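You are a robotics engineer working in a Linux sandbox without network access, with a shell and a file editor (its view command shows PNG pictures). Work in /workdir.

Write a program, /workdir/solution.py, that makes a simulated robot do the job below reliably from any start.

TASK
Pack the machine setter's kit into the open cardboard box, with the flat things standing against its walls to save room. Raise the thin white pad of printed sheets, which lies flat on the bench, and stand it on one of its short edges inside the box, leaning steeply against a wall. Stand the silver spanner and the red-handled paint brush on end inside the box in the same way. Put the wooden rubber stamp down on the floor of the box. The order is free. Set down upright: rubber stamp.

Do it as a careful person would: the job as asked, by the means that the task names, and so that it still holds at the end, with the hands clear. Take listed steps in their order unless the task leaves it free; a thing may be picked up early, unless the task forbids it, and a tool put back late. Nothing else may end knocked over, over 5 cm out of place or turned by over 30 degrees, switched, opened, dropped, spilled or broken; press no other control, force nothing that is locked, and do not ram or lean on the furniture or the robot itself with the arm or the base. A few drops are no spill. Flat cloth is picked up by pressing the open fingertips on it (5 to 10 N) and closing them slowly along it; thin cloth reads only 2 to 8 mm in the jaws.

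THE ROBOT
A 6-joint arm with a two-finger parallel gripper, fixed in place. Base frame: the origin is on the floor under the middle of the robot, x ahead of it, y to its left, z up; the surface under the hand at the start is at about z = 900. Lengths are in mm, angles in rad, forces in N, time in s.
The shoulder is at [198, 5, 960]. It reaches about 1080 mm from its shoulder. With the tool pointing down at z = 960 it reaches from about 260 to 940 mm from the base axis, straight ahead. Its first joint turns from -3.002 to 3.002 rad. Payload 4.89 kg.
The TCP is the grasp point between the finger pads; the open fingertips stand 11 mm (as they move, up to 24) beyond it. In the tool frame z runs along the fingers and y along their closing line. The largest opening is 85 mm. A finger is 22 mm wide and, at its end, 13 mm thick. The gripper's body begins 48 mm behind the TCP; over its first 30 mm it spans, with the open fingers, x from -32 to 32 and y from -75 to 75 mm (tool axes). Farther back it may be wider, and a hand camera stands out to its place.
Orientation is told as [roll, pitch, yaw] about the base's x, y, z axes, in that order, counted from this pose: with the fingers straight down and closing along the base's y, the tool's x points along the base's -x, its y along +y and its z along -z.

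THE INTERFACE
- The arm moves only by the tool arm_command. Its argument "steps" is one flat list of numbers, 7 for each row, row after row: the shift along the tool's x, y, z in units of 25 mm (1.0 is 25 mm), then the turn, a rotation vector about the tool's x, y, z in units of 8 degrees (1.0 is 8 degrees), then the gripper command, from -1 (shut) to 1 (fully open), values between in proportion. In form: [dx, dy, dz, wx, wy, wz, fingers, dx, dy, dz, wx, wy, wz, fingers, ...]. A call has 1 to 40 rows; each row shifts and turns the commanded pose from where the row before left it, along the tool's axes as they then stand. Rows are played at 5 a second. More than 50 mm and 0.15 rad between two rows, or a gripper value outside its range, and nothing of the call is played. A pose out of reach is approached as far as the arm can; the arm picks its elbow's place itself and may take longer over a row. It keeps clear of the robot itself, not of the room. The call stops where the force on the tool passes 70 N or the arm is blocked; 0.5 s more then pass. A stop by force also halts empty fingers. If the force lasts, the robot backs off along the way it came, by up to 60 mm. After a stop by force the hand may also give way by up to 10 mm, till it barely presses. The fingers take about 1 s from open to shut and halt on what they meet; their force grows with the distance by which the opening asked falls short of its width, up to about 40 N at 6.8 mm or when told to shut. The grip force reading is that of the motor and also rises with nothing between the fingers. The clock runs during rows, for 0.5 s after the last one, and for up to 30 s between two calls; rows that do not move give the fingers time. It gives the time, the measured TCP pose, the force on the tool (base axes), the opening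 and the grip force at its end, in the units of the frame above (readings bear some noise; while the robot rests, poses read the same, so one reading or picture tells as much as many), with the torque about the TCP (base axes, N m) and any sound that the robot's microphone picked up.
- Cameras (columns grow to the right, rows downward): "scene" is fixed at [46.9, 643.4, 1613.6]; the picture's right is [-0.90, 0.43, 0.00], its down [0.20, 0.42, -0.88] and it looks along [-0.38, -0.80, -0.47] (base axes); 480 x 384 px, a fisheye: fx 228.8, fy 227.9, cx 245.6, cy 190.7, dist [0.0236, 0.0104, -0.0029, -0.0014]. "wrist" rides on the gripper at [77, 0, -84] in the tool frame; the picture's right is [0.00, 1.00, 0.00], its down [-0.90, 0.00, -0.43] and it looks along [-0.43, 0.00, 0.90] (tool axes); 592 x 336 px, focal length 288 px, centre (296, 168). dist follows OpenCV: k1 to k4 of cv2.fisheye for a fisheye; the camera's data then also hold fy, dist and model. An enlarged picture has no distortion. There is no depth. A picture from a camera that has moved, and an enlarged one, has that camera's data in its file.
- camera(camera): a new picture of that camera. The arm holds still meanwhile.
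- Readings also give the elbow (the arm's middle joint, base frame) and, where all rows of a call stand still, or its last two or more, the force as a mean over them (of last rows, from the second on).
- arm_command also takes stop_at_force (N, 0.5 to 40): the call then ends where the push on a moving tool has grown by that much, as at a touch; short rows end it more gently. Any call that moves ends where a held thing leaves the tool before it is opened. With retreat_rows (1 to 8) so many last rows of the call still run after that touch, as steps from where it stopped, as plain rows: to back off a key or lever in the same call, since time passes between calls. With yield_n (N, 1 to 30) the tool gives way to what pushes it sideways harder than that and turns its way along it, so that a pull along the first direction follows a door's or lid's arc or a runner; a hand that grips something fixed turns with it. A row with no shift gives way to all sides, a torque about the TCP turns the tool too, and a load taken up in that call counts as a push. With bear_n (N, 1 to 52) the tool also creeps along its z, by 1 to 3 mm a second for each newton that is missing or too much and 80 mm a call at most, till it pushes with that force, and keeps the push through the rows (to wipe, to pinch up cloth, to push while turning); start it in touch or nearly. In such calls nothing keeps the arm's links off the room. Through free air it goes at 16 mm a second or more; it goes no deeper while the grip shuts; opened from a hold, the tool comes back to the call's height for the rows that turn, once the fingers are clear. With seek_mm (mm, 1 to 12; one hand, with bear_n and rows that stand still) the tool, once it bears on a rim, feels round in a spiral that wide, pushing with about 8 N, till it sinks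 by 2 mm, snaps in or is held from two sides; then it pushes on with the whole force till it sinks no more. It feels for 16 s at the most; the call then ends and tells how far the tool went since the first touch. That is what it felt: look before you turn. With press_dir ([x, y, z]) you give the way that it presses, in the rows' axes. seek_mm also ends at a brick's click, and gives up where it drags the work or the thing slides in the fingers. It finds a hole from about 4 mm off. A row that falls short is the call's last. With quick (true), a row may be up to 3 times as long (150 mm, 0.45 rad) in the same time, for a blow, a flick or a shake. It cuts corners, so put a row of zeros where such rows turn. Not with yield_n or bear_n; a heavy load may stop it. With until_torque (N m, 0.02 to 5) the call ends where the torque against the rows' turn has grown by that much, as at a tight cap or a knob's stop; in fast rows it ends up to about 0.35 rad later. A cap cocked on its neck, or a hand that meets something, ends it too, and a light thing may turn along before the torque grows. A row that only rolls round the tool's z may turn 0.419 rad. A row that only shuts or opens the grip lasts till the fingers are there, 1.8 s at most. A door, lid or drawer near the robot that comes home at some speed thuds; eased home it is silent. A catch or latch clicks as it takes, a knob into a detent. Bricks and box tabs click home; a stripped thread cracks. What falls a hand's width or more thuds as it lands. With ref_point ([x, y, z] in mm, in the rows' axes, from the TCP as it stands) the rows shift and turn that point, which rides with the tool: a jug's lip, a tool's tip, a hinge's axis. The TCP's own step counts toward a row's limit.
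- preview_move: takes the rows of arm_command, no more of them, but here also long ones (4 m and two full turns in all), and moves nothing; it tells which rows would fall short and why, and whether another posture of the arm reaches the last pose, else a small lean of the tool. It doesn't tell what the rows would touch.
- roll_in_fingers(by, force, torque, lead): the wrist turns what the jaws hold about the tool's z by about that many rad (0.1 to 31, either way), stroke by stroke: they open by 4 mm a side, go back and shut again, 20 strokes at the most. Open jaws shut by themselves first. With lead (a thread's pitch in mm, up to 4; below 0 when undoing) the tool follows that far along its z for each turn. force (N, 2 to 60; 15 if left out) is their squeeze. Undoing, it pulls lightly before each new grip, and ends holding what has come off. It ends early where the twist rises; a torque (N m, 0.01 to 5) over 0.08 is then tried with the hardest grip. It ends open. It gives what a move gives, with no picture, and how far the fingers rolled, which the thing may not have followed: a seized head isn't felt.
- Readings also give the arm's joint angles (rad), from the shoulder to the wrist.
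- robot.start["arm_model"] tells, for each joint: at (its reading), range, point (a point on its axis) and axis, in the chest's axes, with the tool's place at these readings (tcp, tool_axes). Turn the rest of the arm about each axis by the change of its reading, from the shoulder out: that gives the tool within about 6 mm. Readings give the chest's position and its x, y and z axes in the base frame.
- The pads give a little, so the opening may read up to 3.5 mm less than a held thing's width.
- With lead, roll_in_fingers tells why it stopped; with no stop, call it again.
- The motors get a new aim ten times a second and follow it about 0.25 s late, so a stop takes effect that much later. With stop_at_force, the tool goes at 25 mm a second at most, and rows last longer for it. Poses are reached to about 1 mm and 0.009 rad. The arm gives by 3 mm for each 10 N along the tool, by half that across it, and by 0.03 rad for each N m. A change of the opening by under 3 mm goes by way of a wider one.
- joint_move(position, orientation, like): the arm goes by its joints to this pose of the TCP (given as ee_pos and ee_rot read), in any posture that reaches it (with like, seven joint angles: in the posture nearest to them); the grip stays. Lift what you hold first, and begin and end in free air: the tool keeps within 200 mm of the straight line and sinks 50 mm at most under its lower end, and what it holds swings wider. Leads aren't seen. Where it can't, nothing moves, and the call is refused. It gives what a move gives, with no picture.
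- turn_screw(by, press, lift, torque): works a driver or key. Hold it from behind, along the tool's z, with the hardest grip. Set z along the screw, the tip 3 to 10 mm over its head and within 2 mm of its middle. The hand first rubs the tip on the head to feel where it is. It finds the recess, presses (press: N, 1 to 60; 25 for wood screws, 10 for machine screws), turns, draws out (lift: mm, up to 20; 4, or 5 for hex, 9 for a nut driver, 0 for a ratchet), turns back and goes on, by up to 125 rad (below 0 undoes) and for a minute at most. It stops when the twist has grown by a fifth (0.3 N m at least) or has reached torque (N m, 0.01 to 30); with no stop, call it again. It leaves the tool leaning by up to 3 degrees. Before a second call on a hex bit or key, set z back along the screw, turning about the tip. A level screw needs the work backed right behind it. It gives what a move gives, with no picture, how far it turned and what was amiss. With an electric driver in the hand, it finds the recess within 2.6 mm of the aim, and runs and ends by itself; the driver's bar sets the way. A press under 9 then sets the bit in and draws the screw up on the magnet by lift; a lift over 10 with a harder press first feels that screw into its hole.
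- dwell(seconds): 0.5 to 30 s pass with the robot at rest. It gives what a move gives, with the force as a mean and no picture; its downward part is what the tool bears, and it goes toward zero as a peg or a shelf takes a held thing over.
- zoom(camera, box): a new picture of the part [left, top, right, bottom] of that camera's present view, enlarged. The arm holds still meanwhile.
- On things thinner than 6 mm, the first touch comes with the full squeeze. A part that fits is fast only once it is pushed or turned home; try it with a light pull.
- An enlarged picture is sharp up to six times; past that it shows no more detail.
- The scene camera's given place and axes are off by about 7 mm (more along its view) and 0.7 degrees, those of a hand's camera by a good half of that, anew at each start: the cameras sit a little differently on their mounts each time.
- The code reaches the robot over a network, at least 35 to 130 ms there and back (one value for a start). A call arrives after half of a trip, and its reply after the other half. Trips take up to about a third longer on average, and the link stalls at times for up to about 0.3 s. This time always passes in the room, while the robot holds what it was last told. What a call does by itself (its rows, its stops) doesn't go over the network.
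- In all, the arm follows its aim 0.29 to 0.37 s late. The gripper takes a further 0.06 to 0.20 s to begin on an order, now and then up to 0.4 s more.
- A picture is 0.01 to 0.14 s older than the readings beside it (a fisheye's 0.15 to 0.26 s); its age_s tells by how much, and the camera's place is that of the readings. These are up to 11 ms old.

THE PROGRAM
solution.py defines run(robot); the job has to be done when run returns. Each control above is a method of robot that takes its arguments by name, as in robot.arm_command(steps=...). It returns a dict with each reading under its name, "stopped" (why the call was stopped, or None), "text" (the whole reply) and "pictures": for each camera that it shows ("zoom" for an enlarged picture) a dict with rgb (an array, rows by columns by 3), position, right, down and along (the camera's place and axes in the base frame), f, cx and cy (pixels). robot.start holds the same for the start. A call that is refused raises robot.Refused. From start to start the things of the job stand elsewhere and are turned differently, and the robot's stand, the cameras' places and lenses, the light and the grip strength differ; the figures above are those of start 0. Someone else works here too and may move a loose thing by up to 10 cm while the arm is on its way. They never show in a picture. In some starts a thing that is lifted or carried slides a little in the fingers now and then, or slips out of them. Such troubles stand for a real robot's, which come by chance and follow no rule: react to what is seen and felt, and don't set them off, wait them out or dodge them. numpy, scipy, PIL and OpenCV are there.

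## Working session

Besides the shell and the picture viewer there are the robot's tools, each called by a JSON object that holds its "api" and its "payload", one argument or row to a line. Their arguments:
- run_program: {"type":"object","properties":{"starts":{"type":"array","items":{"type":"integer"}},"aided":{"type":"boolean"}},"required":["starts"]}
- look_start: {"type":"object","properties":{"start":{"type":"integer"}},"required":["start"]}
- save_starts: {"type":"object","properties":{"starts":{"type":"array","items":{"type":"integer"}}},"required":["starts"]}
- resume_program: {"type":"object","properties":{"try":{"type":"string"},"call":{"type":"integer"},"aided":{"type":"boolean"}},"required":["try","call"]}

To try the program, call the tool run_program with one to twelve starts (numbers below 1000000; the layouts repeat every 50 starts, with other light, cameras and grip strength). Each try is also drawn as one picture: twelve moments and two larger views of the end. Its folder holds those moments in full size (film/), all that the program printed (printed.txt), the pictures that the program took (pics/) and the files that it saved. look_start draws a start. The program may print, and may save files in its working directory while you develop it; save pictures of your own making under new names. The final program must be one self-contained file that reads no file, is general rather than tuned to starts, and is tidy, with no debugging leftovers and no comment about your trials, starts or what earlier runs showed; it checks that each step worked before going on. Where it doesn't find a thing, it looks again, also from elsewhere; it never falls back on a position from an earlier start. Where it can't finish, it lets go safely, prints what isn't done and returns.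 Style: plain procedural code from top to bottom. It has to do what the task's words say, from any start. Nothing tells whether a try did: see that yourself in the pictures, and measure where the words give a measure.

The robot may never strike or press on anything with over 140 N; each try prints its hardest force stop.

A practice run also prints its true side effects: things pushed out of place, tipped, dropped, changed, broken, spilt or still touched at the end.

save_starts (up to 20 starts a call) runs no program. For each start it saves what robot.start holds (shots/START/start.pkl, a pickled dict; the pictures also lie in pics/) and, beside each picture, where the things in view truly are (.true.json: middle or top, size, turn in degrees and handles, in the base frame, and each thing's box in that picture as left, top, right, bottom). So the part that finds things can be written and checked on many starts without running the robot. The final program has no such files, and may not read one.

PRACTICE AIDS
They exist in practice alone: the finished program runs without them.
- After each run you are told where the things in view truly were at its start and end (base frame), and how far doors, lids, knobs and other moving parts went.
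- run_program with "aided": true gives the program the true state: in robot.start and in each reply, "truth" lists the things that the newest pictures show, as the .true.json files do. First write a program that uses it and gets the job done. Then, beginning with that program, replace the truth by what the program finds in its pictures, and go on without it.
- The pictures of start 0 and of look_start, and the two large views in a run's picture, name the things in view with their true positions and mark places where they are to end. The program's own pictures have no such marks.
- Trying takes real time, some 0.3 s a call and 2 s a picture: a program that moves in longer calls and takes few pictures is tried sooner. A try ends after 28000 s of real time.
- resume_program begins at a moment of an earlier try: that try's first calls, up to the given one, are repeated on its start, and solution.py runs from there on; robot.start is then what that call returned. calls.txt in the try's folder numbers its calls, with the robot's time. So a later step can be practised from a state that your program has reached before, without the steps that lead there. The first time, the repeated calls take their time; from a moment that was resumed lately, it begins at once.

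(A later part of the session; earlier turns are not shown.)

```bash
cd /workdir && cat src/d_1know.py src/d_3act.py
```

```text
# ---------------------------------------------------------------- keeping track of the bench

def on_bench(points, margin=0.0):
    depth, along = np.moveaxis(within(job.bench, points)[..., :2], -1, 0)
    return (depth > margin) & (along > job.bench_ends[0] + margin) & (along < job.bench_ends[1] - margin)


def map_clutter():
    """Keep of the surveyed points those that belong to neither the box nor the kit, as columns on the bench."""
    keep = from_box(job.points) > 6
    for name, T in job.things.items():
        balls = moved_balls(T, thing_balls(name))
        gaps, nearest = cKDTree(balls[:, :2]).query(job.points[:, :2])
        keep &= gaps - balls[nearest, 3] > 11
    job.points = job.points[keep]
    cells = np.unique(np.round(job.points / [4, 4, 8]), axis=0) * [4, 4, 8]
    columns = np.vstack([cells - drop * EZ for drop in range(0, 190, 8)])
    job.clutter = cKDTree(np.unique(columns[columns[:, 2] > BENCH_Z], axis=0))


def spot(name, views, middle, half, bonus=0.0):
    """The pose of a thing of the kit on the bench within `half` of the frame `middle`, or None."""
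    masks = [beside_box(view) for view in views]
    if name == "stamp":
        def allowed(point):
            return on_bench(point, -10) and np.all(np.abs(within(middle, point)[:2]) < np.add(half, 20))
        woods = [warmth(blur(log_colour(view), 0.7)) for view in views]
        likeness, T = match_stamp(views, masks, woods, BENCH_Z, allowed, STAMP_RESTS)
    else:
        plane = flat_pose(*middle[:2, 3], BENCH_Z + FACE_Z[name], yaw_of(middle))
        likeness, T = match(looks_of(name), views, masks, plane, half, bonus)
        T[2, 3] = BENCH_Z + SIZE[name][2] / 2
    log("spot", name, likeness, T)
    return T if likeness > SURE[name] else None


def spot_box(views, middle, half, bonus=0.0):
    """The pose of the box, from its rim, within `half` of the frame `middle`; or None."""
    plane = flat_pose(*middle[:2, 3], RIM_Z, yaw_of(middle))
    likeness, T = match(looks_of("box"), views, [beside_held(view) for view in views], plane, half, bonus)
    log("spot", "box", likeness, T)
    if likeness < SURE["box"]:
        return None
    return flat_pose(*T[:2, 3], BENCH_Z, yaw_of(middle) + wrap(2 * (yaw_of(T) - yaw_of(middle))) / 2)


def whole_bench():
    return job.bench @ pose([260, job.bench_ends.mean(), 0]), (260, np.ptp(job.bench_ends) / 2)


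def survey():
    """Find the bench, the box, the kit and the clutter."""
    job.gap = SHUT
    for azimuth in (0, 0.5, -0.5):
        views = [sweep_to(620 * heading(azimuth), -6 * DEG)]
        if views[0] is not None and find_bench(views):
            break
    else:
        raise Setback("the bench was not found")
    job.box = None
    for shift in (0, 45):
        views += survey_views(shift)
        calibrate(views)
        balance_white(views)
        for view in views:
            view.free = hand_free(view, SHUT)
        find_bench(views)
        job.box = spot_box(views, *whole_bench())
        if job.box is not None:
            break
    else:
        raise Setback("the box was not found")
    for name in SIZE:
        T = spot(name, views, *whole_bench())
        if T is not None:
            job.things[name] = T
    points = surface_points(views, [beside_box(view) for view in views])
    points = points[(points[:, 2] > BENCH_Z + 10) & on_bench(points, -12)]
    job.points = points[cKDTree(points).query(points, 14)[0][:, -1] < 9]
    map_clutter()


def look_at(target, height, square=None, aside=np.zeros(3)):
    """A picture of a point from about so high above it, if possible with the picture's top along `square`."""
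    inward = unit((ARM_BASE - target) * [1, 1, 0])
    plans = []
    for lower, nearer, top in product((0, 40, 80), (0, 35, 100, 200, 300), np.arange(12) * np.pi / 6):
        top = top + (0 if square is None else square)
        goal = camera_pose(target + aside + (height - lower) * EZ + nearer * inward, target, heading(top), 9 * DEG)
        Q = joints_for(goal[None])
        if Q is not None:
            askew = 0 if square is None else abs(np.sin(top - square))
            cost = lower / 10 + nearer / 8 + 7 * askew + 1.5 * np.linalg.norm(Q[0] - job.joints)
            plans.append((cost, [([goal], job.width, job.held, job.grip if job.held else None)], goal))
    goal = best_plan(plans, 15, 30)
    if goal is None:
        raise Setback("there is no place to look from")
    travel(goal)
    return snap()


def apart(a, b):
    """How far two poses differ, with a turn counted at 100 mm from its axis."""
    return np.linalg.norm(a[:3, 3] - b[:3, 3]) + 100 * Rotation.from_matrix(a[:3, :3].T @ b[:3, :3]).magnitude()


def find_box():
    """Look down into the box and bring its pose, and that of what is in it, up to date."""
    for height in (330, 330, 380, 380):
        view = look_at(job.box[:3, 3] + (RIM_Z - BENCH_Z) * EZ, height, yaw_of(job.box) + np.pi / 2)
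        box = spot_box([view], job.box, (150, 150))
        if box is not None:
            change, moved = box @ np.linalg.inv(job.box), apart(box, job.box)
            job.things.update({name: change @ job.things[name] for name in job.packed})
            job.box = box
            if moved < 25:
                return view
    raise Setback("the box was not found again")


def check_box():
    """Make sure that what has been packed stands in the box as it should."""
    views = [find_box()]
    for name in list(job.packed):
        likeness, T = seen_in_box(name, views[:1])
        log("inbox", name, likeness, T)
        if likeness > SURE["packed"]:
            job.things[name] = T
        else:
            job.packed.remove(name)
            job.lost.add(name)


def search(name):
    """Look for a thing round its last place, then all over the bench."""
    last = job.things.get(name)
    T = None
    if last is not None:
        T = spot(name, [look_at(last[:3, 3], 420)], last, (220, 220))
    if T is None:
        look_at(placed(job.bench, [[150, 500, 0]])[0], 520)
        T = spot(name, survey_views(job.dice.uniform(-45, 45)), *whole_bench())
    if T is None:
        raise Setback(f"the {name} was not found")
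    job.things[name] = T
    job.lost.discard(name)
    if last is None:
        map_clutter()


def still_there(name, last):
    """Whether a thing is about at its last pose; if it looks the same both ways round, it is taken the old way."""
    T = job.things[name]
    if name in ("pad", "stamp") and T[:3, 0] @ last[:3, 0] < 0 and T[2, 2] > 0.9:
        T = job.things[name] = T @ pose([0, 0, 0], turn(EZ, np.pi))
    return np.linalg.norm(T[:3, 3] - last[:3, 3]) < 12 and T[:3, 0] @ last[:3, 0] > (0.9 if name == "stamp" else 0.99)


def look_again(name):
    """Look at a thing from here, and from better places if it is not as expected; tells whether it is."""
    last = job.things[name]
    T = spot(name, [snap()], last, (60, 60), 0.08)
    if T is not None:
        job.things[name] = T
    if T is None or not still_there(name, last):
        search(name)
    return still_there(name, last)


# ---------------------------------------------------------------- handling

def touch_down(goal, level):
    """Bring the fingertips down on a surface; tells how far over the expected level they came to rest."""
    if not creep(shifted(goal, 4 * EZ)):
        feel_down(9)
    log("touch", lowest_tip(job.tool, job.width) - level)
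    return lowest_tip(job.tool, job.width) - level


def rise(by):
    """Go straight up by as much of this as the arm can."""
    tops = [shifted(job.aim, height * EZ) for height in np.linspace(by, by / 4, 4)]
    for top in [top for top in tops if joints_for(top[None]) is not None][:1] * 2:
        if play(line([job.aim, top], 15)[1:]) is None:
            break
    check_hold()


def hover(name, local, gap):
    """Bring the tool over a thing; tells whether that still lies where the plan has it."""
    job.gap = gap
    travel(shifted(job.things[name] @ local, HOVER * EZ))
    if not look_again(name):
        return False
    over = shifted(job.things[name] @ local, HOVER * EZ)
    (go if apart(over, job.aim) < 40 else travel)(over)
    return True


def slide(name, plan):
    """Slide a flat thing along the bench under the fingertips."""
    if not hover(name, plan.press, plan.gap):
        return
    start = job.things[name]
    if abs(touch_down(start @ plan.press, lowest_tip(start @ plan.press, plan.gap))) < 3:
        push = dict(bear_n=12, press_dir=list(-job.aim[2, :3]))
        play([job.aim] * 4, **push)
        poses = line([start] + plan.way[1:], 10, 0.05)[1:] @ plan.press
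        for part in np.array_split(poses, len(poses) // 40 + 1):
            part[:, 2, 3] = job.aim[2, 3]
            if play(part, **dict(push, press_dir=list(-job.aim[2, :3]))):
                break
        job.things[name] = job.tool @ np.linalg.inv(plan.press)
    rise(12)
    rise(120)
    look_again(name)


def hold(name, grip):
    job.held, job.held_width, job.grip = name, job.width, grip
    log("held", name)


def take(name, grasp):
    """Grip the stamp, the spanner or the brush and lift it; tells whether it is in the hand."""
    gap = open_for(name, grasp[0, 3])
    if not hover(name, grasp, gap):
        return False
    T = job.things[name]
    if name == "stamp":
        width, there = 2 * KNOB_RADIUS, not creep(T @ grasp)
    else:
        width, high = gap - 25, touch_down(T @ grasp, BENCH_Z)
        there, T = -3 < high < 8, shifted(T, high * (high > 3) * EZ)
        go(shifted(job.aim, (0.7 - (tip_z(width) - tip_z(gap)) * job.aim[2, 2]) * EZ))
    if there:
        set_gap(SHUT, 8)
        log("shut", job.width, width)
    if not there or abs(job.width - width) > 6:
        set_gap(gap)
        rise(HOVER)
        look_again(name)
        return False
    hold(name, np.linalg.inv(job.tool) @ T)
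    go(shifted(job.aim, 15 * EZ), step=5)
    go(shifted(job.aim, (HOVER - 15) * EZ), step=12)
    return True


def pinch(plan):
    """Pinch the pad's overhanging end and lift it; tells whether it is in the hand."""
    job.gap = PINCH_GAP
    travel(plan.way[0])
    log("prepinch", snap())
    blocked = creep(plan.way[1], plan.way[2], force=6)
    if not blocked:
        go(*plan.way[3:], step=6)
        set_gap(SHUT, 4)
        log("shut", job.width, 6)
    if blocked or abs(job.width - SIZE["pad"][2]) > 3:
        set_gap(PINCH_GAP, 6)
        go(*plan.way[:2][::-1] if blocked else plan.way[::-1], step=10)
        search("pad")
        return False
    hold("pad", plan.grip)
    go(*plan.lift[1:], step=10)
    return True


def pick_up(name):
    """Get a thing from the bench into the hand, moving it to a better place first where that is needed."""
    if name in job.lost:
        search(name)
    for _ in range(8):
        move = next_move(name)
        if move is None:
            job.lost.add(name)
            raise Setback(f"the hand has no room to take the {name}")
        kind, plan = move
        log("move", name, kind)
        if kind == "slide":
            slide(name, plan)
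        elif pinch(plan) if kind == "pinch" else take(name, plan):
            if kind != "shift":
                return
            set_down(name)
    raise Setback(f"the {name} could not be gripped")


def set_down(name):
    """Put the held thing down on the bench."""
    plan = plan_set_down(name, job.grip) or plan_set_down(name, job.grip, False)
    if plan is None:
        raise Setback(f"the bench has no room for the {name}")
    travel(plan.way[0])
    if not creep(shifted(plan.way[1], 8 * EZ), force=3):
        feel_down(25, 2.0)
    if name != "stamp":
        go(shifted(job.aim, 0.7 * EZ))
    let_go(plan.rest, plan.gap, 6)
    rise(HOVER)


def let_go(rest, gap, pace=3.0):
    job.things[job.held], job.held = rest, None
    set_gap(gap, pace)


def check_grip(views, doubt=1):
    """See how the spanner or the brush now sits in the fingers; tells how far that is from what was thought."""
    if job.held not in SLANT:
        return 0.0
    likeness, grip = grip_seen(views, doubt)
    change = apart(grip, job.grip)
    log("grip", likeness, job.dbg, change, views[-1])
    if likeness < SURE["held"] or change < 7:
        return 0.0
    job.grip = grip
    return change


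def line_up(name):
    """Carry the held thing over its place in the box, making sure of the box and the grip; returns the plan."""
    checked = False
    for _ in range(5):
        plan = plan_place(name, job.grip, 10) or plan_place(name, job.grip, 3)
        if plan is None:
            break
        over = plan.way[0]
        if checked and apart(over, job.aim) < 90:
            travel(over)
            return plan
        stations = [shifted(over, -far * unit(over[:3, 2] * [1, 1, 0])) for far in (110, 55) if name in SLANT]
        views = []
        for station in [T for T in stations if room_along([T, over], job.width, name, job.grip) > 10][:1] + [over]:
            travel(station)
            views.append(snap())
        log("over", views[-1])
        check_grip(views)
        box = spot_box(views, job.box, (130, 130), 0.12)
        checked = box is not None and apart(box, job.box) < 10
        if not checked:
            old = job.box
            find_box()
            checked = apart(old, job.box) < 6
            if checked:
                travel(over)
    raise Setback(f"the box has no room for the {name}")


def lower(name, plan):
    """Lower the held thing to the floor of the box; tells whether it stands there as planned."""
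    low = plan.way[-1]
    touched = creep(*plan.way[1:-1], shifted(low, 8 * EZ), force=3) or feel_down(22, 2.0)
    high = job.tool[2, 3] - low[2, 3]
    log("floor", touched, high)
    if touched and high < (9 if name in SLANT else 15) and (name not in SLANT or check_grip([snap()], 3) < 14):
        return True
    go(*[T for T in plan.way[::-1] if T[2, 3] > job.aim[2, 3]], step=12)
    return False


def put_in(name):
    """Carry the held thing into the box and leave it there."""
    for _ in range(3):
        plan = line_up(name)
        if lower(name, plan):
            break
    else:
        raise Setback(f"the {name} did not come to stand on the floor of the box")
    job.packed.append(name)
    if name == "stamp":
        let_go(plan.rest, 55)
        go(plan.way[0])
    elif name == "pad":
        foot = job.tool[:3, 3] + job.tool[:3, 2] * (FLOOR_Z + 1 - job.tool[2, 3]) / job.tool[2, 2]
        foot[2] = FLOOR_Z
        let_go(plan.rest, PAD_GAP)
        poses = tip_over(foot, plan.out, plan.side)
        go(*poses[1:-1], step=5)
        log("tipped", job.reply["ft_force"])
        go(poses[-1])
    else:
        let_go(plan.rest, plan.gap)
        go(shifted(job.aim, plan.away[1][:3, 3] - plan.away[0][:3, 3]), step=10)
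        go(plan.away[2])


def free_hand():
    """After a setback: raise the hand, and set down what it still holds or note where that was lost."""
    name = job.held
    if name:
        try:
            rise(60)
            return set_down(name)
        except Setback:
            if job.held and job.width > 0.4 * job.held_width:
                raise
        if job.held:
            job.things[name] = flat_pose(*(job.tool @ job.grip)[:2, 3], BENCH_Z + SIZE[name][2] / 2, 0)
        job.held = None
        job.lost.add(name)
    rise(100)


def run(robot):
    job.__dict__.update(robot=robot, camera_fix=np.eye(4), calibrated=False, cast=0, held=None, things={}, packed=[],
                        gap=OPEN, dice=np.random.default_rng(1))
    note(robot.start)
    job.aim = job.tool
    survey()
    job.lost = set(SIZE) - set(job.things)
    find_box()
    for name in [name for name in ORDER for _ in range(4)] + list(ORDER) * 2:
        if name not in job.packed:
            try:
                pick_up(name)
                put_in(name)
            except Setback as setback:
                log("setback", name, str(setback))
                free_hand()
            if name in job.packed:
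                job.gap = OPEN
                check_box()
    log("END", job.packed)
```

```bash
cd /workdir && cat src/d_2plan.py; cat src/x_dev.py src/dv.py src/ed.py src/st.py src/v5.py
```

```text
# ---------------------------------------------------------------- planning

def slanted(toward, tilt, camera_up=True):
    """Tool axes that lean `tilt` from straight down toward a level direction, with the fingers level."""
    side = np.cross(EZ, toward)
    return tool_axes(toward * np.sin(tilt) - EZ * np.cos(tilt), -side if camera_up else side)


def side_grasp(name, at, end, tilt, camera_up):
    """The tool's pose in the frame of the spanner or the brush, its fingertips astride it on the bench."""
    corner = [-11 if camera_up else 11, 0, tip_z(open_for(name, at))]
    return tool_at(np.array([at, 0, -SIZE[name][2] / 2]), corner, slanted(end * EX, tilt * DEG, camera_up))


def grasps(name, for_box):
    """Ways to grip a thing, to put it into the box or just to shift it: (cost, kind, tool pose in its frame)."""
    if name == "stamp":
        tilts = (0, 18, 30) if for_box else (0, 20, 32, 42, 52, 62, 75)
        for tilt, azimuth, beyond in product(tilts, np.arange(24) * np.pi / 12, (-1, 14)):
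            askew = abs(np.sin(azimuth))
            grasp = tool_at(KNOB_Z * EZ, [0, 0, beyond], slanted(heading(azimuth), tilt * DEG))
            yield tilt / 6 + 3 * askew + (beyond + 1) / 5, (tilt, round(askew)), grasp
    elif for_box:
        for (end, at, cost), more in product(HOLDS[name], (0, -7, 6)):
            yield cost + abs(more) / 2, (end, more), side_grasp(name, at, end, SLANT[name] + more, True)
    else:
        for (rank, at), end, tilt in product(enumerate(BALANCE[name]), (1, -1), (0, 15, 30)):
            yield 5 * rank + tilt / 5, None, side_grasp(name, at - end * 11 * (tilt == 0), end, tilt, True)


def open_for(name, x):
    return 62.0 if name == "stamp" else 2 * half_width(name, x) + 25


def lowest_tip(tool, gap):
    """The height of the lowest corner of the fingertips."""
    return placed(tool, block((-11, 11), (-gap / 2, gap / 2), [tip_z(gap)]))[:, 2].min()


def detour(goal):
    """A cost for not staying where the tool already is."""
    return min(apart(goal, job.aim) / 20, 8)


def wall_spots():
    """Places at the foot of the box's walls: (outward direction, point, whether the wall is a long one, offset)."""
    for wall in range(4):
        out = heading(yaw_of(job.box) + wall * np.pi / 2)
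        middle = job.box[:3, 3] + out * BOX_HALF[wall % 2] + (FLOOR_Z - BENCH_Z) * EZ
        for offset in (0, 15, -15, 30, -30, 42, -42) if wall % 2 else (0, 12, -12):
            yield out, middle + offset * np.cross(EZ, out), wall % 2 == 1, offset


def leaning(name, foot, out, lean, end=1, face=1):
    """The pose of a thing that stands on its `end` with its lower edge at `foot`, leaning outward."""
    up, inward = EZ * np.cos(lean) + out * np.sin(lean), EZ * np.sin(lean) - out * np.cos(lean)
    axes = np.column_stack([-end * up, np.cross(face * inward, -end * up), face * inward])
    return pose(foot + up * SIZE[name][0] / 2 + inward * SIZE[name][2] / 2, axes)


def plan_stand(grip, least):
    """Where to set the stamp down: tool poses from over the box to the floor."""
    plans = []
    for x, y, yaw in product((0, 20, -20, 40, -40), (0, 15, -15), np.arange(24) * np.pi / 12):
        T = job.box @ flat_pose(x, y, FLOOR_Z - BENCH_Z + SIZE["stamp"][2] / 2, yaw)
        low = T @ np.linalg.inv(grip)
        way = [shifted(low, 225 * EZ), low]
        cost = abs(x) / 8 + abs(y) / 3 + 6 * abs(np.sin(yaw)) + detour(way[0])
        plans.append((cost, [(way, 55, "stamp", grip, True)], SimpleNamespace(way=way, rest=T)))
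    return best_plan(plans, least)


def plan_lean(name, grip, least):
    """Where to lean the spanner or the brush: tool poses from over the box to the wall, and away again."""
    end = np.sign(grip[:3, 0] @ grip[:3, 3])
    reach = min(SIZE[name][0] * np.sin(LEAN), (RIM_Z - FLOOR_Z) * np.tan(LEAN))
    gap = 2 * half_width(name, np.linalg.inv(grip)[0, 3]) + 14
    plans = []
    for (out, point, long_wall, offset), stand_off in product(wall_spots(), (2.5, 8, 14)):
        low = leaning(name, point - out * (reach + stand_off), out, LEAN, end) @ np.linalg.inv(grip)
        rest = leaning(name, point - out * (reach + stand_off), out, LEAN + stand_off / 170, end)
        clear = -out * (14 if SIZE[name][0] < RIM_Z - FLOOR_Z else 5)
        way = [shifted(low, 225 * EZ + clear), shifted(low, 20 * EZ + clear), shifted(low, 9 * EZ), low]
        back = shifted(low, -28 * low[:3, 2])
        away = [low, back, shifted(back, 130 * EZ)]
        cost = abs(offset) / 10 + (0 if long_wall else 4) + stand_off + crowding(point, 110) + detour(way[0])
        plans.append((cost, [(way, gap, name, grip, True), (away, gap, name, None, True)],
                      SimpleNamespace(way=way, away=away, gap=gap, rest=rest, out=out)))
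    return best_plan(plans, least)


def crowding(point, within_mm):
    """A cost for standing near what already leans in the box."""
    return sum(max(0, within_mm - np.linalg.norm(job.things[name][:2, 3] - point[:2])) / 3
               for name in job.packed if name != "stamp")


def tip_over(foot, out, side):
    """Tool poses in which the inner finger tips the pad from leaning inward to past upright, and withdraws."""
    axes = tool_axes(out * np.sin(PAD_TILT) - EZ * np.cos(PAD_TILT), side * out)
    poses = []
    for share in np.linspace(0, 1, 8):
        lean = PAD_TILT - share * (PAD_TILT + 5.5 * DEG)
        tip = foot - 3 * out + (EZ * np.cos(lean) - out * np.sin(lean)) * (122 + 13 * share)
        poses.append(tool_at(tip, [0, -side * PAD_GAP / 2, tip_z(PAD_GAP)], axes))
    return poses + [shifted(poses[-1], 25 * EZ), shifted(poses[-1], 130 * EZ)]


def plan_pad(grip, least):
    """Where to lean the pad: it goes down tilted away from the wall, which leaves room for the hand."""
    plans = []
    for (out, point, long_wall, offset), side in product(wall_spots(), (1, -1)):
        foot = point - PAD_FOOT * out
        axes = tool_axes(out * np.sin(PAD_TILT) - EZ * np.cos(PAD_TILT), side * out)
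        low = tool_at(foot + EZ, placed(grip, [[SIZE["pad"][0] / 2, 0, 0]])[0], axes)
        way = [shifted(low, 225 * EZ - 10 * out), shifted(low, 12 * EZ), low]
        rest = leaning("pad", foot + 3 * out, out, np.arcsin((PAD_FOOT - 3) / SIZE["pad"][0]))
        cost = abs(offset) / 10 + (6 if long_wall else 0) + crowding(point, 110) + detour(way[0])
        legs = [(way, PAD_GAP, "pad", grip, True), (tip_over(foot, out, side), PAD_GAP, "pad", None, True)]
        plans.append((cost, legs, SimpleNamespace(way=way, rest=rest, out=out, side=side)))
    return best_plan(plans, least)


def plan_place(name, grip, least):
    if name == "stamp":
        return plan_stand(grip, least)
    return plan_pad(grip, least) if name == "pad" else plan_lean(name, grip, least)


def plan_grasp(name, T, least, dearest=np.inf, for_box=True):
    """The best tool pose, in the thing's frame, that can take it at T and also put it where it is to go."""
    plans = []
    for cost, kind, grasp in grasps(name, for_box):
        gap = open_for(name, grasp[0, 3])
        legs = [([T @ grasp, shifted(T @ grasp, HOVER * EZ)], gap, name, np.linalg.inv(grasp), True)]
        if cost <= dearest and (name != "stamp" or lowest_tip(T @ grasp, 31) > BENCH_Z + 2):
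            plans.append((cost, legs, (kind, grasp)))
    while (choice := best_plan(plans, least)) is not None:
        if not for_box or plan_place(name, np.linalg.inv(choice[1]), np.clip(least, 4, 7)) is not None:
            return choice[1]
        plans = [plan for plan in plans if plan[2][0] != choice[0]]
    return None


def plan_set_down(name, grip, choosy=True):
    """Where on the bench to put a held thing, if choosy so that it can be taken well from there."""
    gap = open_for(name, np.linalg.inv(grip)[0, 3])
    for _, goal in open_places(name):
        low = goal @ np.linalg.inv(grip)
        way = [shifted(low, HOVER * EZ), low]
        if free_place(name, goal) and room_along(way, gap, name, grip, True) > 12:
            if not choosy or plan_grasp(name, goal, 16, 5) is not None:
                return SimpleNamespace(way=way, gap=gap, rest=goal)
    return None


def presses(name, gap):
    """Ways to put both fingertips on a flat thing: (cost, tool pose in the thing's frame)."""
    top = 1.0 if name == "spanner" else SIZE[name][2] / 2
    spots = [(0, 0)] if gap else product((0, -30, 30, -55, 55), (0, -30, 30))
    azimuths = np.arange(0, 360, 90 if gap else 45) * DEG
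    for spot, azimuth, tilt, camera_up in product(spots, azimuths, (0, 15, 28, 42), (True, False)):
        x, y = (np.add(spot, np.outer((-1, 1), heading(azimuth + np.pi / 2)[:2]) * (gap / 2 + 4))).T
        if (tilt or camera_up) and np.all(np.abs(y) < half_width(name, x)):
            edge = 0 if tilt == 0 else -11 if camera_up else 11
            press = tool_at(np.array([*spot, top]), [edge, 0, tip_z(gap)], slanted(heading(azimuth), tilt * DEG, camera_up))
            yield tilt / 4 + np.hypot(*spot) / 8 + (0 if camera_up else 8), press


def free_presses(name, gap, least):
    """The cheapest presses for which the hand has room where the thing lies."""
    T = job.things[name]
    free = ((cost, press) for cost, press in sorted(presses(name, gap), key=lambda entry: entry[0])
            if room_along([T @ press, shifted(T @ press, HOVER * EZ)], gap, name, None, True) >= least)
    return list(islice(free, 12))


def pinch_way(T, side):
    """Tool poses that bring the jaws round the pad's overhanging end and raise it into line with them."""
    along = T[:3, 0]
    z, up = along * np.cos(PINCH) - EZ * np.sin(PINCH), along * np.sin(PINCH) + EZ * np.cos(PINCH)
    axes, length = tool_axes(z, side * up), SIZE["pad"][0]
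    far_end = T[:3, 3] + along * length / 2 - 3 * EZ
    poses = []
    for share in np.linspace(0, 1, 6):
        slope = share * (PINCH - 5.5 * DEG)
        near_end = far_end - length * (along * np.cos(slope) - EZ * np.sin(slope))
        poses.append(tool_at(near_end, [0, side * (5 * (1 - share) - PINCH_GAP / 2), tip_z(PINCH_GAP) - 28], axes))
    back = shifted(poses[0], -45 * z)
    return [shifted(back, 90 * EZ), back] + poses


def pad_grip(side):
    return pose([0, 0, 73.5], np.column_stack([EZ, side * EX, side * EY]))


def plan_pinch(T, least):
    """The tool's way to pinch the pad where it lies, with the pad's x pointing onto the bench; or None."""
    plans = []
    for side, inward in product((1, -1), (90, 40)):
        way = pinch_way(T, side)
        lift = [way[-1], shifted(way[-1], 25 * EZ + 15 * T[:3, 0]), shifted(way[-1], 45 * EZ + inward * T[:3, 0])]
        legs = [(way, PINCH_GAP, "pad", None, True), (lift, 6, "pad", pad_grip(side), True)]
        plans.append(((90 - inward) / 10, legs, SimpleNamespace(way=way, lift=lift, grip=pad_grip(side))))
    return best_plan(plans, least)


def open_places(name, on_edge=False):
    """Poses for a thing along the front of the bench or over its edge, nearest first, with their cost."""
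    T, z = job.things[name], SIZE[name][2] / 2
    alongs = np.arange(job.bench_ends[0] + 120, job.bench_ends[1] - 120, 35)
    if on_edge:
        goals = [(abs(yaw) / 4, flat_pose(26 * np.cos(yaw * DEG), along, z, (yaw + flip) * DEG))
                 for along, yaw, flip in product(alongs, (0, 15, -15, 25, -25), (0, 180))]
    else:
        goals = [(cost, flat_pose(depth, along, z, yaw)) for (depth, cost), along, yaw
                 in product(((100, 3), (150, 0), (200, 0)), alongs[::2], np.arange(12) * np.pi / 6)]
    goals = [(cost, job.bench @ goal) for cost, goal in goals]
    goals = [(cost + np.linalg.norm(goal[:3, 3] - T[:3, 3]) / 30 + 3 * abs(wrap(yaw_of(goal) - yaw_of(T))), goal)
             for cost, goal in goals if np.any(np.abs(within(job.box, goal[:3, 3])[:2]) > BOX_HALF + 90)]
    return sorted(goals, key=lambda entry: entry[0])


def bench_room(name, poses):
    """For each of these poses of a thing, its distance from the box, the clutter and the rest of the kit."""
    balls = thing_balls(name)
    points = placed(poses, balls[:, :3])
    return (np.minimum(from_box(points), from_others(points, name)) - balls[:, 3]).min(-1)


def free_place(name, T):
    return bench_room(name, T[None])[0] > 25


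def inward_pad(T):
    return T if T[:3, 0] @ job.bench[:3, 0] > 0 else T @ pose([0, 0, 0], turn(EZ, np.pi))


def slides_freely(name, stations):
    room = bench_room(name, line(stations))
    return np.all(room >= np.minimum(room[0] - 1.5 + np.arange(len(room)), 12))


def best_slide(name, gap, pressing, ways, least):
    """Of these presses and these ways for a thing, the pair that leaves the hand most room; or None."""
    plans = []
    for (cost, press), way in product(pressing, ways):
        stations = list(line(way) @ press) + [shifted(way[-1] @ press, 130 * EZ)]
        plans.append((cost + 2 * len(way), [(stations, gap, name, None, True)], SimpleNamespace(gap=gap, press=press, way=way)))
    return best_plan(plans, least)


def plan_slide(name, least):
    """How to slide a thing, under two spread fingertips, to where it can be taken; or None."""
    T, pressing = job.things[name], free_presses(name, PRESS_GAP, least)
    for _, goal in open_places(name, name == "pad")[:260] if pressing else []:
        ways = [[T, goal]] + [[T, pose(T[:3, 3] + share * (goal[:3, 3] - T[:3, 3]), axes), goal]
                              for share, axes in ((0.6, T[:3, :3]), (0.0, goal[:3, :3]))]
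        ways = [way for way in ways if slides_freely(name, way)]
        if ways and (plan_pinch(inward_pad(goal), least + 8) if name == "pad" else plan_grasp(name, goal, least + 8, 5)) is not None:
            plan = best_slide(name, PRESS_GAP, pressing, ways, least)
            if plan is not None:
                return plan
    return None


def plan_nudge(name, least):
    """How to draw a thing out of a tight corner under the shut fingers; or None."""
    T, pressing = job.things[name], free_presses(name, SHUT, least)
    goals = np.array([shifted(T, far * heading(angle)) for far, angle in product((30, 60, 100, 150), np.arange(16) * np.pi / 8)])
    goals = np.concatenate([[T], goals[on_bench(goals[:, :3, 3], 60)]])
    depth = within(job.bench, goals[:, :3, 3])[:, 0]
    worth = np.minimum(bench_room(name, goals), 70) - np.abs(depth - 120) / 4
    for k in np.argsort(-worth) if pressing else []:
        if worth[k] > worth[0] + 5 and slides_freely(name, [T, goals[k]]):
            plan = best_slide(name, SHUT, pressing, [[T, goals[k]]], least)
            if plan is not None:
                return plan
    return None


def overhangs(T):
    """Whether the pad lies with one end far enough over the edge to be pinched."""
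    slant = abs(T[:3, 0] @ job.bench[:3, 0])
    return slant > 0.85 and 8 < within(job.bench, T[:3, 3])[0] / slant < 34


def next_move(name):
    """What to do next with a thing on the bench: (kind of move, its plan), or None if the hand has no room."""
    T = job.things[name]
    for least, dearest in ((10, 8), (4, np.inf), (-3, np.inf)):
        if name == "pad":
            if overhangs(T) and (plan := plan_pinch(inward_pad(T), least)) is not None:
                return "pinch", plan
        elif (grasp := plan_grasp(name, T, least, dearest)) is not None:
            return "take", grasp
        elif (grasp := plan_grasp(name, T, least, for_box=False)) is not None:
            if plan_set_down(name, np.linalg.inv(grasp)) is not None:
                return "shift", grasp
        if name in ("pad", "spanner") and (plan := plan_slide(name, least)) is not None:
            return "slide", plan
        if name != "stamp" and least < 10 and (plan := plan_nudge(name, least)) is not None:
            return "slide", plan
    return None


# ---- development wrapper
import pickle, time, traceback
NAMES={"pad of moulding recipe sheets":"pad","open cardboard box":"box","carton":"floor","spanner":"spanner","paint brush":"brush","rubber stamp":"stamp"}
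DEV=SimpleNamespace(views=[],truth={},lines=[],others={},n=0,t0=0,ev=[],rest={})
def tp(t): return np.array(t.get('centre',t.get('top')),float)
def take_truth(truth,where):
    tr={}
    for t in truth or []:
        k=NAMES.get(t['name'])
        if k:
            old=DEV.truth.get(k); DEV.truth[k]=t; tr[k]=t
            if old is not None and k!=job.held and k!='floor' and np.linalg.norm(tp(t)-tp(old))>2.5: log('MOVED',k,tp(old),old.get('yaw'),'->',tp(t),t.get('yaw'),'tilt',t.get('tilt'),where)
        else:
            L=DEV.others.setdefault(t['name'],[]); p=tp(t) if ('centre' in t or 'top' in t) else None
            if p is not None and all(np.linalg.norm(p-q)>4 for q in L):
                if job.reply['t']>60 and L: log('OTHER',t['name'],p,'tilt',t.get('tilt'),'nearest',min(np.linalg.norm(p-q) for q in L),where)
                L.append(p)
    return tr
def snap():
    r=job.robot.camera(camera="wrist"); v=view_of(r["pictures"]["wrist"]); v.truth=r.get('truth'); v.width=job.width
    v.n=len(DEV.views); DEV.views.append(v); v.held=job.held; v.grip=getattr(job,'grip',None); v.box=getattr(job,'box',None); v.things=dict(job.things); v.packed=list(job.packed)
    v.tr=take_truth(v.truth,f'pic{v.n}')
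    return v
def fmt(a):
    if isinstance(a,SimpleNamespace):
        s=f'pic{a.n} w={a.width}'
        t=a.tr.get(a.held)
        if t:
            T=a.tool@a.grip; tl=np.degrees(np.arccos(T[2,2]))
            s+=f" inhand {within(a.tool,tp(t)).round(1)} model {a.grip[:3,3].round(1)} tilt {t.get('tilt')} model {tl:.0f}"
        return s
    if isinstance(a,np.ndarray): return str(a.round(1)) if a.shape!=(4,4) else f'[{a[0,3]:.1f} {a[1,3]:.1f} {a[2,3]:.1f} y{np.degrees(yaw_of(a)):.1f}]'
    if isinstance(a,(float,np.floating)): return f'{a:.2f}'
    return str(a)
def log(*a):
    s=' '.join(fmt(x) for x in a)
    if a[0] in('spot','inbox') and a[3] is not None:
        t=DEV.truth.get('floor' if a[1]=='box' else a[1]); m=180 if a[1] in('box','stamp') else 360
        if t: s+=f" err {within(flat_pose(*tp(t),t['yaw']*DEG),a[3][:3,3])[:2].round(1)} {(np.degrees(yaw_of(a[3]))-t['yaw']+m/2)%m-m/2:.1f} tilt {t.get('tilt')}"
        s+=f' pic{len(DEV.views)-1}'
    if a[0]=='held': DEV.t0=job.reply['t']
    if a[0] in('move','over','setback'): s+=f' call{DEV.n}'; pickle.dump(state(),open(f'state{DEV.n}.pkl','wb'))
    DEV.lines.append(f"{job.reply['t']:6.1f} {s}")
class Spy:
    def __init__(s,r): s.r=r; s.start=r.start; s.Refused=r.Refused
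    def __getattr__(s,k):
        def f(**kw):
            DEV.n+=1; r=getattr(s.r,k)(**kw)
            if k=='arm_command':
                st=r.get('stopped'); snd=[v for kk,v in r.items() if 'sound' in kk and v]
                if 'out of reach' in r['text']: st=r['text'][:200]
                if (st and not('stop_at_force' in kw and 'as was asked' in st)) or snd:
                    DEV.lines.append(f"{r['t']:6.1f} call{DEV.n} STOP {str(st)[:110]} {snd} rows {len(kw['steps'])//7} p {r['ee_pos']} w {r['grip_width']} held {job.held} since {r['t']-DEV.t0:.1f}")
                t=[t for t in r.get('truth') or [] if job.held and NAMES.get(t['name'])==job.held]
                if t:
                    p=within(pose(r['ee_pos'],Rotation.from_euler("xyz",r["ee_rot"]).as_matrix()@TOOL_DOWN),tp(t[0]))
                    old=DEV.rest.get(DEV.t0,job.grip[:3,3] if 0 else p); DEV.rest[DEV.t0]=p
                    if np.linalg.norm(p-old)>2.5: DEV.lines.append(f"{r['t']:6.1f} call{DEV.n} SLIP {job.held} {old.round(1)} -> {p.round(1)} w {r['grip_width']} tilt {t[0]['tilt']} since {r['t']-DEV.t0:.1f} z {r['ee_pos'][2]}")
            return r
        return f
def state(): return {k:v for k,v in job.__dict__.items() if k not in('robot','reply','dbg')}
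def packed_view(v):
    d=dict(v.__dict__); d['rgb']=cv2.imencode('.jpg',v.rgb,[cv2.IMWRITE_JPEG_QUALITY,97,cv2.IMWRITE_JPEG_SAMPLING_FACTOR,cv2.IMWRITE_JPEG_SAMPLING_FACTOR_444])[1]; d['free']=cv2.imencode('.png',v.free)[1]
    return SimpleNamespace(**d)
_run=run
def run(robot):
    t0=time.process_time(); robot=Spy(robot)
    try: _run(robot)
    except Exception: log('CRASH',traceback.format_exc())
    log('cpu',time.process_time()-t0)
    end={k:(t.get('tilt'),t.get('foot_top_z')) for k,t in DEV.truth.items() if k in SIZE}
    log('TRUE',end)
    open('log.txt','w').write('\n'.join(DEV.lines)+'\n')
    pickle.dump(dict(views=[packed_view(v) for v in DEV.views],job=state()),open('dump.pkl','wb'))
    for l in DEV.lines:
        if 'CRASH' in l or 'setback' in l: print(l[-200:])
    print(len(job.packed),'packed')
import sys,pickle,time
sys.path.insert(0,'/workdir/src')
import numpy as np, cv2
NAMES={"pad of moulding recipe sheets":"pad","open cardboard box":"box","carton":"floor","spanner":"spanner","paint brush":"brush","rubber stamp":"stamp"}
def load(n,job):
    d=pickle.load(open(f'/workdir/data/cal{n}.pkl','rb'))
    job.__dict__.update(camera_fix=d['fix'],calibrated=True,things={},bench=d['bench'],bench_ends=d['ends'],width=0,held=None)
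    import lib; lib.balance_white(d['views'])
    tr={}
    for v in d['views']:
        for t in v.truth or []:
            if t['name'] in NAMES: tr[NAMES[t['name']]]=t
    return d['views'],d['pts'],tr
def why(stations,gap,name=None,grip=None,touching=False):
    import lib as L
    Q=L.joints_for(L.line(stations))
    if Q is None: return 'unreachable'
    poses,corners=L.arm_frames(Q); spots=np.linspace(0,1,7)[:,None]
    links=[corners[:,i,None]*(1-spots)+corners[:,i+1,None]*spots for i in range(5)]
    hand,tips=L.hand_balls(gap),L.finger_balls(gap)
    if grip is not None: tips=np.vstack([tips,L.moved_balls(grip,L.thing_balls(name))])
    balls=np.vstack([tips,hand]); points=np.concatenate([L.placed(poses,balls[:,:3])]+links,1)
    radii=np.concatenate([balls[:,3],np.repeat([54,60,44,48,45],7)])
    out=[]
    for k,f in (('bench',L.from_bench(points)),('box',L.from_box(points)),('other',L.from_others(points,name))):
        f=f-radii
        if touching and k!='other': f[:,:len(tips)]=np.inf
        i,j=np.unravel_index(f.argmin(),f.shape)
        out.append((f[i,j],f"{k} {f[i,j]:.0f} row {i}/{len(Q)} {balls[j].round() if j<len(balls) else 'link%d'%((j-len(balls))//7)} at {L.within(L.job.bench,points[i,j]).round()}"))
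    return min(out)[1]+f' total {L.room_at(Q,gap,name,grip,touching).min():.0f}'
def setup(n):
    import lib as L; job=L.job
    views,pts,tr=load(n,job)
    t=tr.get('floor') or tr['box']; c=t.get('centre',t.get('top')); job.box=L.flat_pose(c[0],c[1],900,np.radians(t['yaw']))
    job.things={k:L.flat_pose(*tr[k]['centre'],np.radians(tr[k]['yaw'])) for k in L.SIZE}; job.packed=[]
    points=pts[(pts[:,2]>910)&L.on_bench(pts,-12)]; job.points=points[L.cKDTree(points).query(points,14)[0][:,-1]<9]
    job.points=job.points[(L.from_box(job.points)>25)&(np.abs(L.within(job.box,job.points)[:,:2])>L.BOX_HALF).any(1)]
    L.map_clutter()
    return views,tr
def dump(r):
    import glob
    f=sorted(glob.glob(f'/workdir/runs/{r}/dump.pkl')+glob.glob(f'/workdir/runs/*_start{r}/dump.pkl'))[-1]
    d=pickle.load(open(f,'rb'))
    for v in d['views']:
        if v.rgb.ndim<3: v.rgb=cv2.imdecode(v.rgb,1); v.free=cv2.imdecode(v.free,0)
    return d
def edit(f,*pairs):
    s=open('/workdir/src/'+f).read()
    for a,b in pairs:
        if isinstance(a,tuple): a=s[s.index(a[0]):s.index(a[1],s.index(a[0]))] if a[1] else s[s.index(a[0]):]
        assert s.count(a)==1,(f,s.count(a),a)
        s=s.replace(a,b)
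    open('/workdir/src/'+f,'w').write(s)
import sys,glob,re
for a in sys.argv[1:]:
  for f in sorted(glob.glob(f'/workdir/runs/{a}*/log.txt'),key=lambda f:(f[14:17],int(re.search(r'start(\d+)',f)[1]))):
    L=open(f).read().splitlines(); out=[]
    for l in L:
        l=l.strip(); w=l.split()
        if len(w)<2: continue
        if 'STOP' in l and 'held None' in l and 'left the tool' in l: continue
        if 'STOP' in l or 'SLIP' in l or 'setback' in l or 'CRASH' in l: out.append(re.sub(r'stopped in row \d+: |; the commanded pose is now the measured one \[\]','',l)[:170])
        elif w[1]=='floor' and (w[2]!='True' or abs(float(w[3]))>7): out.append(l)
        elif w[1]=='touch' and abs(float(w[2]))>2: out.append(l)
        elif w[1]=='shut' and abs(float(w[2])-float(w[3]))>4: out.append(l)
        elif w[1]=='inbox' and float(w[3])<0.4: out.append(l)
        elif w[1]=='grip' and (float(re.search(r'\] ([\d.]+)',l)[1])>9 or float(w[2])<0.35): out.append(l)
        elif w[1]=='spot' and (m:=re.search(r'err \[\s*(\S+)\s+(\S+?)\s*\] (\S+)',l)) and (max(abs(float(m[1])),abs(float(m[2])))>8 or (abs(float(m[3]))>8 and w[2] not in('stamp','pad'))) and float(w[3])>0.4 or w[1]=='spot' and float(w[3])<0.55: out.append(l)
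    moves=' '.join(l.split()[2][:2]+':'+l.split()[3][:2] for l in L if ' move ' in l)
    print(f.split('/')[3],L[-1].split()[0],moves,re.sub(r"[{}'(),\[\]]|\.0",'',L[-1].split('TRUE')[1]))
    for o in out: print('    ',o)
from dv import *
rows=[]
for spec in sys.argv[1:]:
    r,ns=spec.split(':'); d=dump(r); ns=ns.split(','); k=0.62 if len(ns)>2 else 1.0
    rows.append(np.hstack([cv2.resize(d['views'][int(n)].rgb,None,fx=k,fy=k,interpolation=cv2.INTER_AREA) for n in ns]))
w=max(r.shape[1] for r in rows)
cv2.imwrite('/workdir/tmp.png',np.vstack([np.pad(r,((0,0),(0,w-r.shape[1]),(0,0))) for r in rows])[...,::-1])
```

```bash
cd /workdir && grep -h -E " over | grip " runs/022_start112/log.txt runs/022_start113/log.txt | cut -c1-200; cat src/v7.py
```

```text
  97.5 over pic18 w=31.1 inhand [ 0.1  0.5 20.3] model [-1.1  2.3 20. ] tilt 0 model 0 call43
 197.5 over pic24 w=30.9 inhand [46.9 -2.5 67.5] model [45.3 -0.7 64.9] tilt 77 model 76 call82
 197.5 grip 0.68 [0.5 2.2 2.8 0.1] 6.59 pic24 w=30.9 inhand [46.9 -2.5 67.5] model [45.3 -0.7 64.9] tilt 77 model 76
 215.8 grip 0.65 [-0.   1.3  1.7  0.1] 3.45 pic25 w=30.9 inhand [46.5 -2.6 67.6] model [45.3 -0.7 64.9] tilt 77 model 76
 299.7 over pic30 w=12.8 inhand [25.1 -1.5 57.4] model [24.6  0.1 56.1] tilt 77 model 76 call121
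 299.7 grip 0.52 [ 0.5  0.7 -0.1 -1.1] 2.01 pic30 w=12.8 inhand [25.1 -1.5 57.4] model [24.6  0.1 56.1] tilt 77 model 76
 315.1 grip 0.54 [ 0.3  0.9 -0.5 -0.8] 2.10 pic31 w=12.8 inhand [25.  -1.5 57.6] model [24.6  0.1 56.1] tilt 77 model 76
 386.1 over pic36 w=6.0 inhand [ 1.5  0.4 78.1] model [ 0.   0.  73.5] tilt 70 model 70 call151
  96.9 over pic18 w=30.9 inhand [ 2.3 -0.  21.6] model [ 0.2 -0.9 21.2] tilt 0 model 0 call43
 165.9 over pic23 w=29.5 inhand [47.9  0.4 56.6] model [50.8  0.3 57.9] tilt 76 model 76 call67
 165.9 grip 0.66 [ 2.5 -0.1 -2.1  0.4] 7.83 pic23 w=29.5 inhand [47.9  0.4 56.6] model [50.8  0.3 57.9] tilt 76 model 76
 197.0 grip 0.63 [ 0.  -0.  -0.1  0.1] 0.40 pic25 w=29.5 inhand [47.6 -0.1 57.1] model [47.5 -0.3 58.9] tilt 74 model 76
 246.8 over pic29 w=13.0 inhand [22.1 -1.2 56.5] model [24.9 -1.  57.3] tilt 77 model 76 call94
 246.8 grip 0.56 [ 1.4 -0.  -1.7 -1. ] 5.29 pic29 w=13.0 inhand [22.1 -1.2 56.5] model [24.9 -1.  57.3] tilt 77 model 76
 263.6 grip 0.57 [-0.  -0.8 -1.5 -0.3] 3.45 pic30 w=13.0 inhand [22.4 -0.5 56.7] model [24.9 -1.  57.3] tilt 77 model 76
 358.1 over pic38 w=6.3 inhand [ 0.6 -0.4 75.8] model [ 0.   0.  73.5] tilt 70 model 70 call135
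from dv import *
from lib import *
rows=[]
for spec in sys.argv[1:]:
    r,ns=spec.split(':'); d=dump(r); job.__dict__.update(d['job']); row=[]
    for n in ns.split(','):
        v=d['views'][int(n)]; job.held,job.grip,job.width=v.held,v.grip,v.width
        s,g=grip_seen([v],3); im=cv2.resize(v.rgb[:,196:396],None,fx=2,fy=2,interpolation=cv2.INTER_CUBIC); im=np.clip(im*(1.6 if im.mean()<70 else 1),0,255).astype(np.uint8)
        lk=close_looks(v.held)
        for G,c in ((v.grip,(0,255,0)),(g,(0,255,255))):
            for p in pixels(v,placed(v.tool@G,lk[:,[0,1,5]]))[::2]: cv2.circle(im,(int((p[0]-196+.25)*2),int((p[1]+.25)*2)),1,c,-1)
        print(n,round(s,2),job.dbg.round(1)); row.append(im)
    rows.append(np.hstack(row))
cv2.imwrite('/workdir/tmp.png',np.hstack(rows)[...,::-1])
```

```bash
cd /workdir && cat runs/022_start112/log.txt | cut -c1-170
```

```text
  41.9 spot box 0.66 [544.9 -126.8 1100.0 y170.5] err [-1.9 -1.1] 0.5 tilt None pic15
  41.9 spot stamp 0.84 [384.5 -608.1 939.0 y-59.3] err [ 0.  -1.9] -5.3 tilt 0 pic15
  41.9 spot spanner 0.75 [454.2 763.7 904.5 y-63.7] err [ 0.8 -1.3] -0.7 tilt 1 pic15
  41.9 spot brush 0.88 [587.6 394.9 908.5 y-159.4] err [2.3 2.5] 0.6 tilt 0 pic15
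  41.9 spot pad 0.94 [466.1 179.8 903.0 y131.8] err [-0.3  1.5] -0.2 tilt 0 pic15
  74.0 spot box 0.84 [546.5 -126.4 1100.0 y170.2] err [-0.4 -0.5] 0.2 tilt None pic16
  74.0 move stamp take call34
  79.8 spot stamp 0.87 [383.7 -606.8 939.0 y124.1] err [-1.6 -1.8] -1.9 tilt 0 pic17
  88.6 shut 31.10 34.00
  88.6 held stamp
  97.5 over pic18 w=31.1 inhand [ 0.1  0.5 20.3] model [-1.1  2.3 20. ] tilt 0 model 0 call43
  97.5 spot box 0.85 [496.9 -119.9 1100.0 y171.4] err [-50.4  -2.7] 1.4 tilt None pic18
 102.5 spot box 0.84 [547.0 -126.1 1100.0 y-9.8] err [ 0.  -0.1] 0.2 tilt None pic19
 122.5 floor True -0.10
 132.6 MOVED stamp [ 539. -170. 1306.] 82.00 -> [ 550. -124.  945.] -8.00 tilt 0 pic20
 132.6 spot box 0.87 [546.7 -127.9 1100.0 y-10.2] err [ 0.  -1.9] -0.2 tilt None pic20
 132.6 inbox stamp 0.57 [548.2 -125.3 945.0 y-8.7] err [-1.6 -1.6] -0.7 tilt 0 pic20
 132.6 move brush shift call54
 140.1 spot brush 0.87 [589.6 399.2 908.5 y-158.5] err [-1.  -0.9] 1.5 tilt 0 pic21
 146.9 touch 0.23
 151.9 shut 51.50 49.00
 151.9 held brush
 169.1 move brush take call69
 172.1 MOVED brush [589. 398. 908.] -160.00 -> [479. 374. 908.] -151.00 tilt 0 pic22
 172.1 spot brush 0.90 [479.7 377.9 908.5 y-150.1] err [-2.5 -3.1] 0.9 tilt 0 pic22
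 178.9 touch 0.01
 182.9 shut 30.90 28.68
 182.9 held brush
 197.5 over pic24 w=30.9 inhand [46.9 -2.5 67.5] model [45.3 -0.7 64.9] tilt 77 model 76 call82
 197.5 grip 0.68 [0.5 2.2 2.8 0.1] 6.59 pic24 w=30.9 inhand [46.9 -2.5 67.5] model [45.3 -0.7 64.9] tilt 77 model 76
 197.5 spot box 0.48 [545.8 -125.4 1100.0 y-9.9] err [-1.3  0.4] 0.1 tilt None pic24
 215.8 floor True 2.05
 215.8 grip 0.65 [-0.   1.3  1.7  0.1] 3.45 pic25 w=30.9 inhand [46.5 -2.6 67.6] model [45.3 -0.7 64.9] tilt 77 model 76
 226.4 spot box 0.88 [547.5 -126.3 1100.0 y-10.2] err [ 0.5 -0.2] -0.2 tilt None pic26
 226.4 inbox stamp 0.61 [547.6 -124.6 945.0 y-8.6] err [-2.3 -0.9] -0.6 tilt 0 pic26
 226.4 inbox brush 0.53 [646.9 -146.2 1014.6 y171.3] err [0.  0.2] -1.7 tilt 77 pic26
 226.4 move spanner shift call92
 235.8 OTHER plastic cup [770. 840. 996.] tilt 0 nearest 769.92 pic27
 235.8 spot spanner 0.79 [452.2 766.8 904.5 y-62.7] err [-2.9 -1.7] 0.3 tilt 1 pic27
 242.0 touch 0.23
 246.2 shut 13.50 12.60
 246.2 held spanner
 263.9 move spanner take call107
 266.8 MOVED spanner [455. 765. 904.] -63.00 -> [480. 723. 904.] -29.00 tilt 1 pic28
 266.8 spot spanner 0.72 [478.6 722.4 904.5 y-30.0] err [-1.  -1.2] -1.0 tilt 1 pic28
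 273.8 touch 0.01
 277.8 shut 12.80 12.60
 277.8 held spanner
 299.7 over pic30 w=12.8 inhand [25.1 -1.5 57.4] model [24.6  0.1 56.1] tilt 77 model 76 call121
 299.7 grip 0.52 [ 0.5  0.7 -0.1 -1.1] 2.01 pic30 w=12.8 inhand [25.1 -1.5 57.4] model [24.6  0.1 56.1] tilt 77 model 76
 299.7 spot box 0.77 [545.7 -127.0 1100.0 y-10.2] err [-1.1 -1.2] -0.2 tilt None pic30
 315.1 floor True 0.97
 315.1 grip 0.54 [ 0.3  0.9 -0.5 -0.8] 2.10 pic31 w=12.8 inhand [25.  -1.5 57.6] model [24.6  0.1 56.1] tilt 77 model 76
 325.3 MOVED spanner [ 450. -106.  991.] -4.00 -> [ 446. -105.  990.] -5.00 tilt 74 pic32
 325.3 spot box 0.85 [547.1 -127.1 1100.0 y170.3] err [ 0.3 -1. ] 0.3 tilt None pic32
 325.3 inbox stamp 0.63 [548.9 -124.6 945.0 y-8.0] err [-1.  -0.8] -0.0 tilt 0 pic32
 325.3 inbox brush 0.52 [647.6 -147.1 1014.7 y171.8] err [-0.7  1. ] -1.2 tilt 77 pic32
 325.3 inbox spanner 0.51 [442.5 -107.2 989.4 y-3.2] err [-3.3 -2.5] 1.8 tilt 74 pic32
 325.3 move pad slide call131
 332.6 spot pad 0.96 [465.7 181.4 903.0 y133.8] err [1.2 0.8] 1.8 tilt 0 pic33
 339.5 touch 0.07
 346.1 call139 STOP stopped in row 1: the held thing left the tool; the commanded pose is now the measured one [] rows 1 p [355.9, 272.0, 925.5] w 71.5 held None since 68
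 349.5 MOVED pad [467. 181. 903.] 132.00 -> [361. 272. 903.] 177.00 tilt 0 pic34
 349.5 spot pad 0.92 [360.2 272.2 903.0 y178.4] err [ 0.8 -0.1] 1.4 tilt 0 pic34
 349.5 move pad pinch call142
 357.4 prepinch pic35 w=44.2
 372.2 shut 6.00 6
 372.2 held pad
 386.1 over pic36 w=6.0 inhand [ 1.5  0.4 78.1] model [ 0.   0.  73.5] tilt 70 model 70 call151
 386.1 spot box 0.95 [593.8 -133.1 1100.0 y171.3] err [47.4  1.1] 1.3 tilt None pic36
 390.8 spot box 0.82 [547.6 -126.2 1100.0 y169.8] err [ 0.6 -0.1] -0.2 tilt None pic37
 410.4 floor True 4.60
 417.6 tipped [-0.1, -0.1, 0.6]
 423.3 MOVED pad [ 551. -103. 1254.] 80.00 -> [560. -48. 978.] 80.00 tilt 107 pic38
 423.3 MOVED box [ 549. -129. 1000.] -10.00 -> [ 549. -126. 1000.] -10.00 tilt 0 pic38
 423.3 MOVED spanner [ 446. -105.  990.] -5.00 -> [ 446. -102.  990.] -6.00 tilt 74 pic38
 423.3 MOVED brush [ 647. -146. 1014.] 173.00 -> [ 648. -143. 1014.] 173.00 tilt 77 pic38
 423.3 MOVED stamp [ 550. -124.  945.] -8.00 -> [ 550. -121.  945.] -8.00 tilt 0 pic38
 423.3 spot box 0.88 [547.3 -122.7 1100.0 y-10.3] err [-0.3  3.3] -0.3 tilt None pic38
 423.3 inbox stamp 0.61 [548.3 -121.5 945.0 y-7.3] err [-1.6 -0.7] 0.7 tilt 0 pic38
 423.3 inbox brush 0.54 [647.3 -143.5 1014.8 y171.7] err [0.7 0.6] -1.3 tilt 77 pic38
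 423.3 inbox spanner 0.58 [445.1 -103.2 991.8 y-6.9] err [-0.7 -1.3] -0.9 tilt 74 pic38
 423.3 inbox pad 0.80 [559.7 -42.3 978.2 y-100.3] err [5.5 1.3] 179.7 tilt 107 pic38
 423.3 END ['stamp', 'brush', 'spanner', 'pad']
 423.3 cpu 56.93
 423.3 TRUE {'pad': (107, [906.0, 1049.0]), 'spanner': (74, [905.0, 1075.0]), 'brush': (77, [905.0, 1123.0]), 'stamp': (0, [906.0, 984.0])}
```

```bash
cd /workdir/src && python v5.py 112:18,23,24 112:25,30,31 112:36,37,38 113:22,23,29
```

```text
(no output)
```

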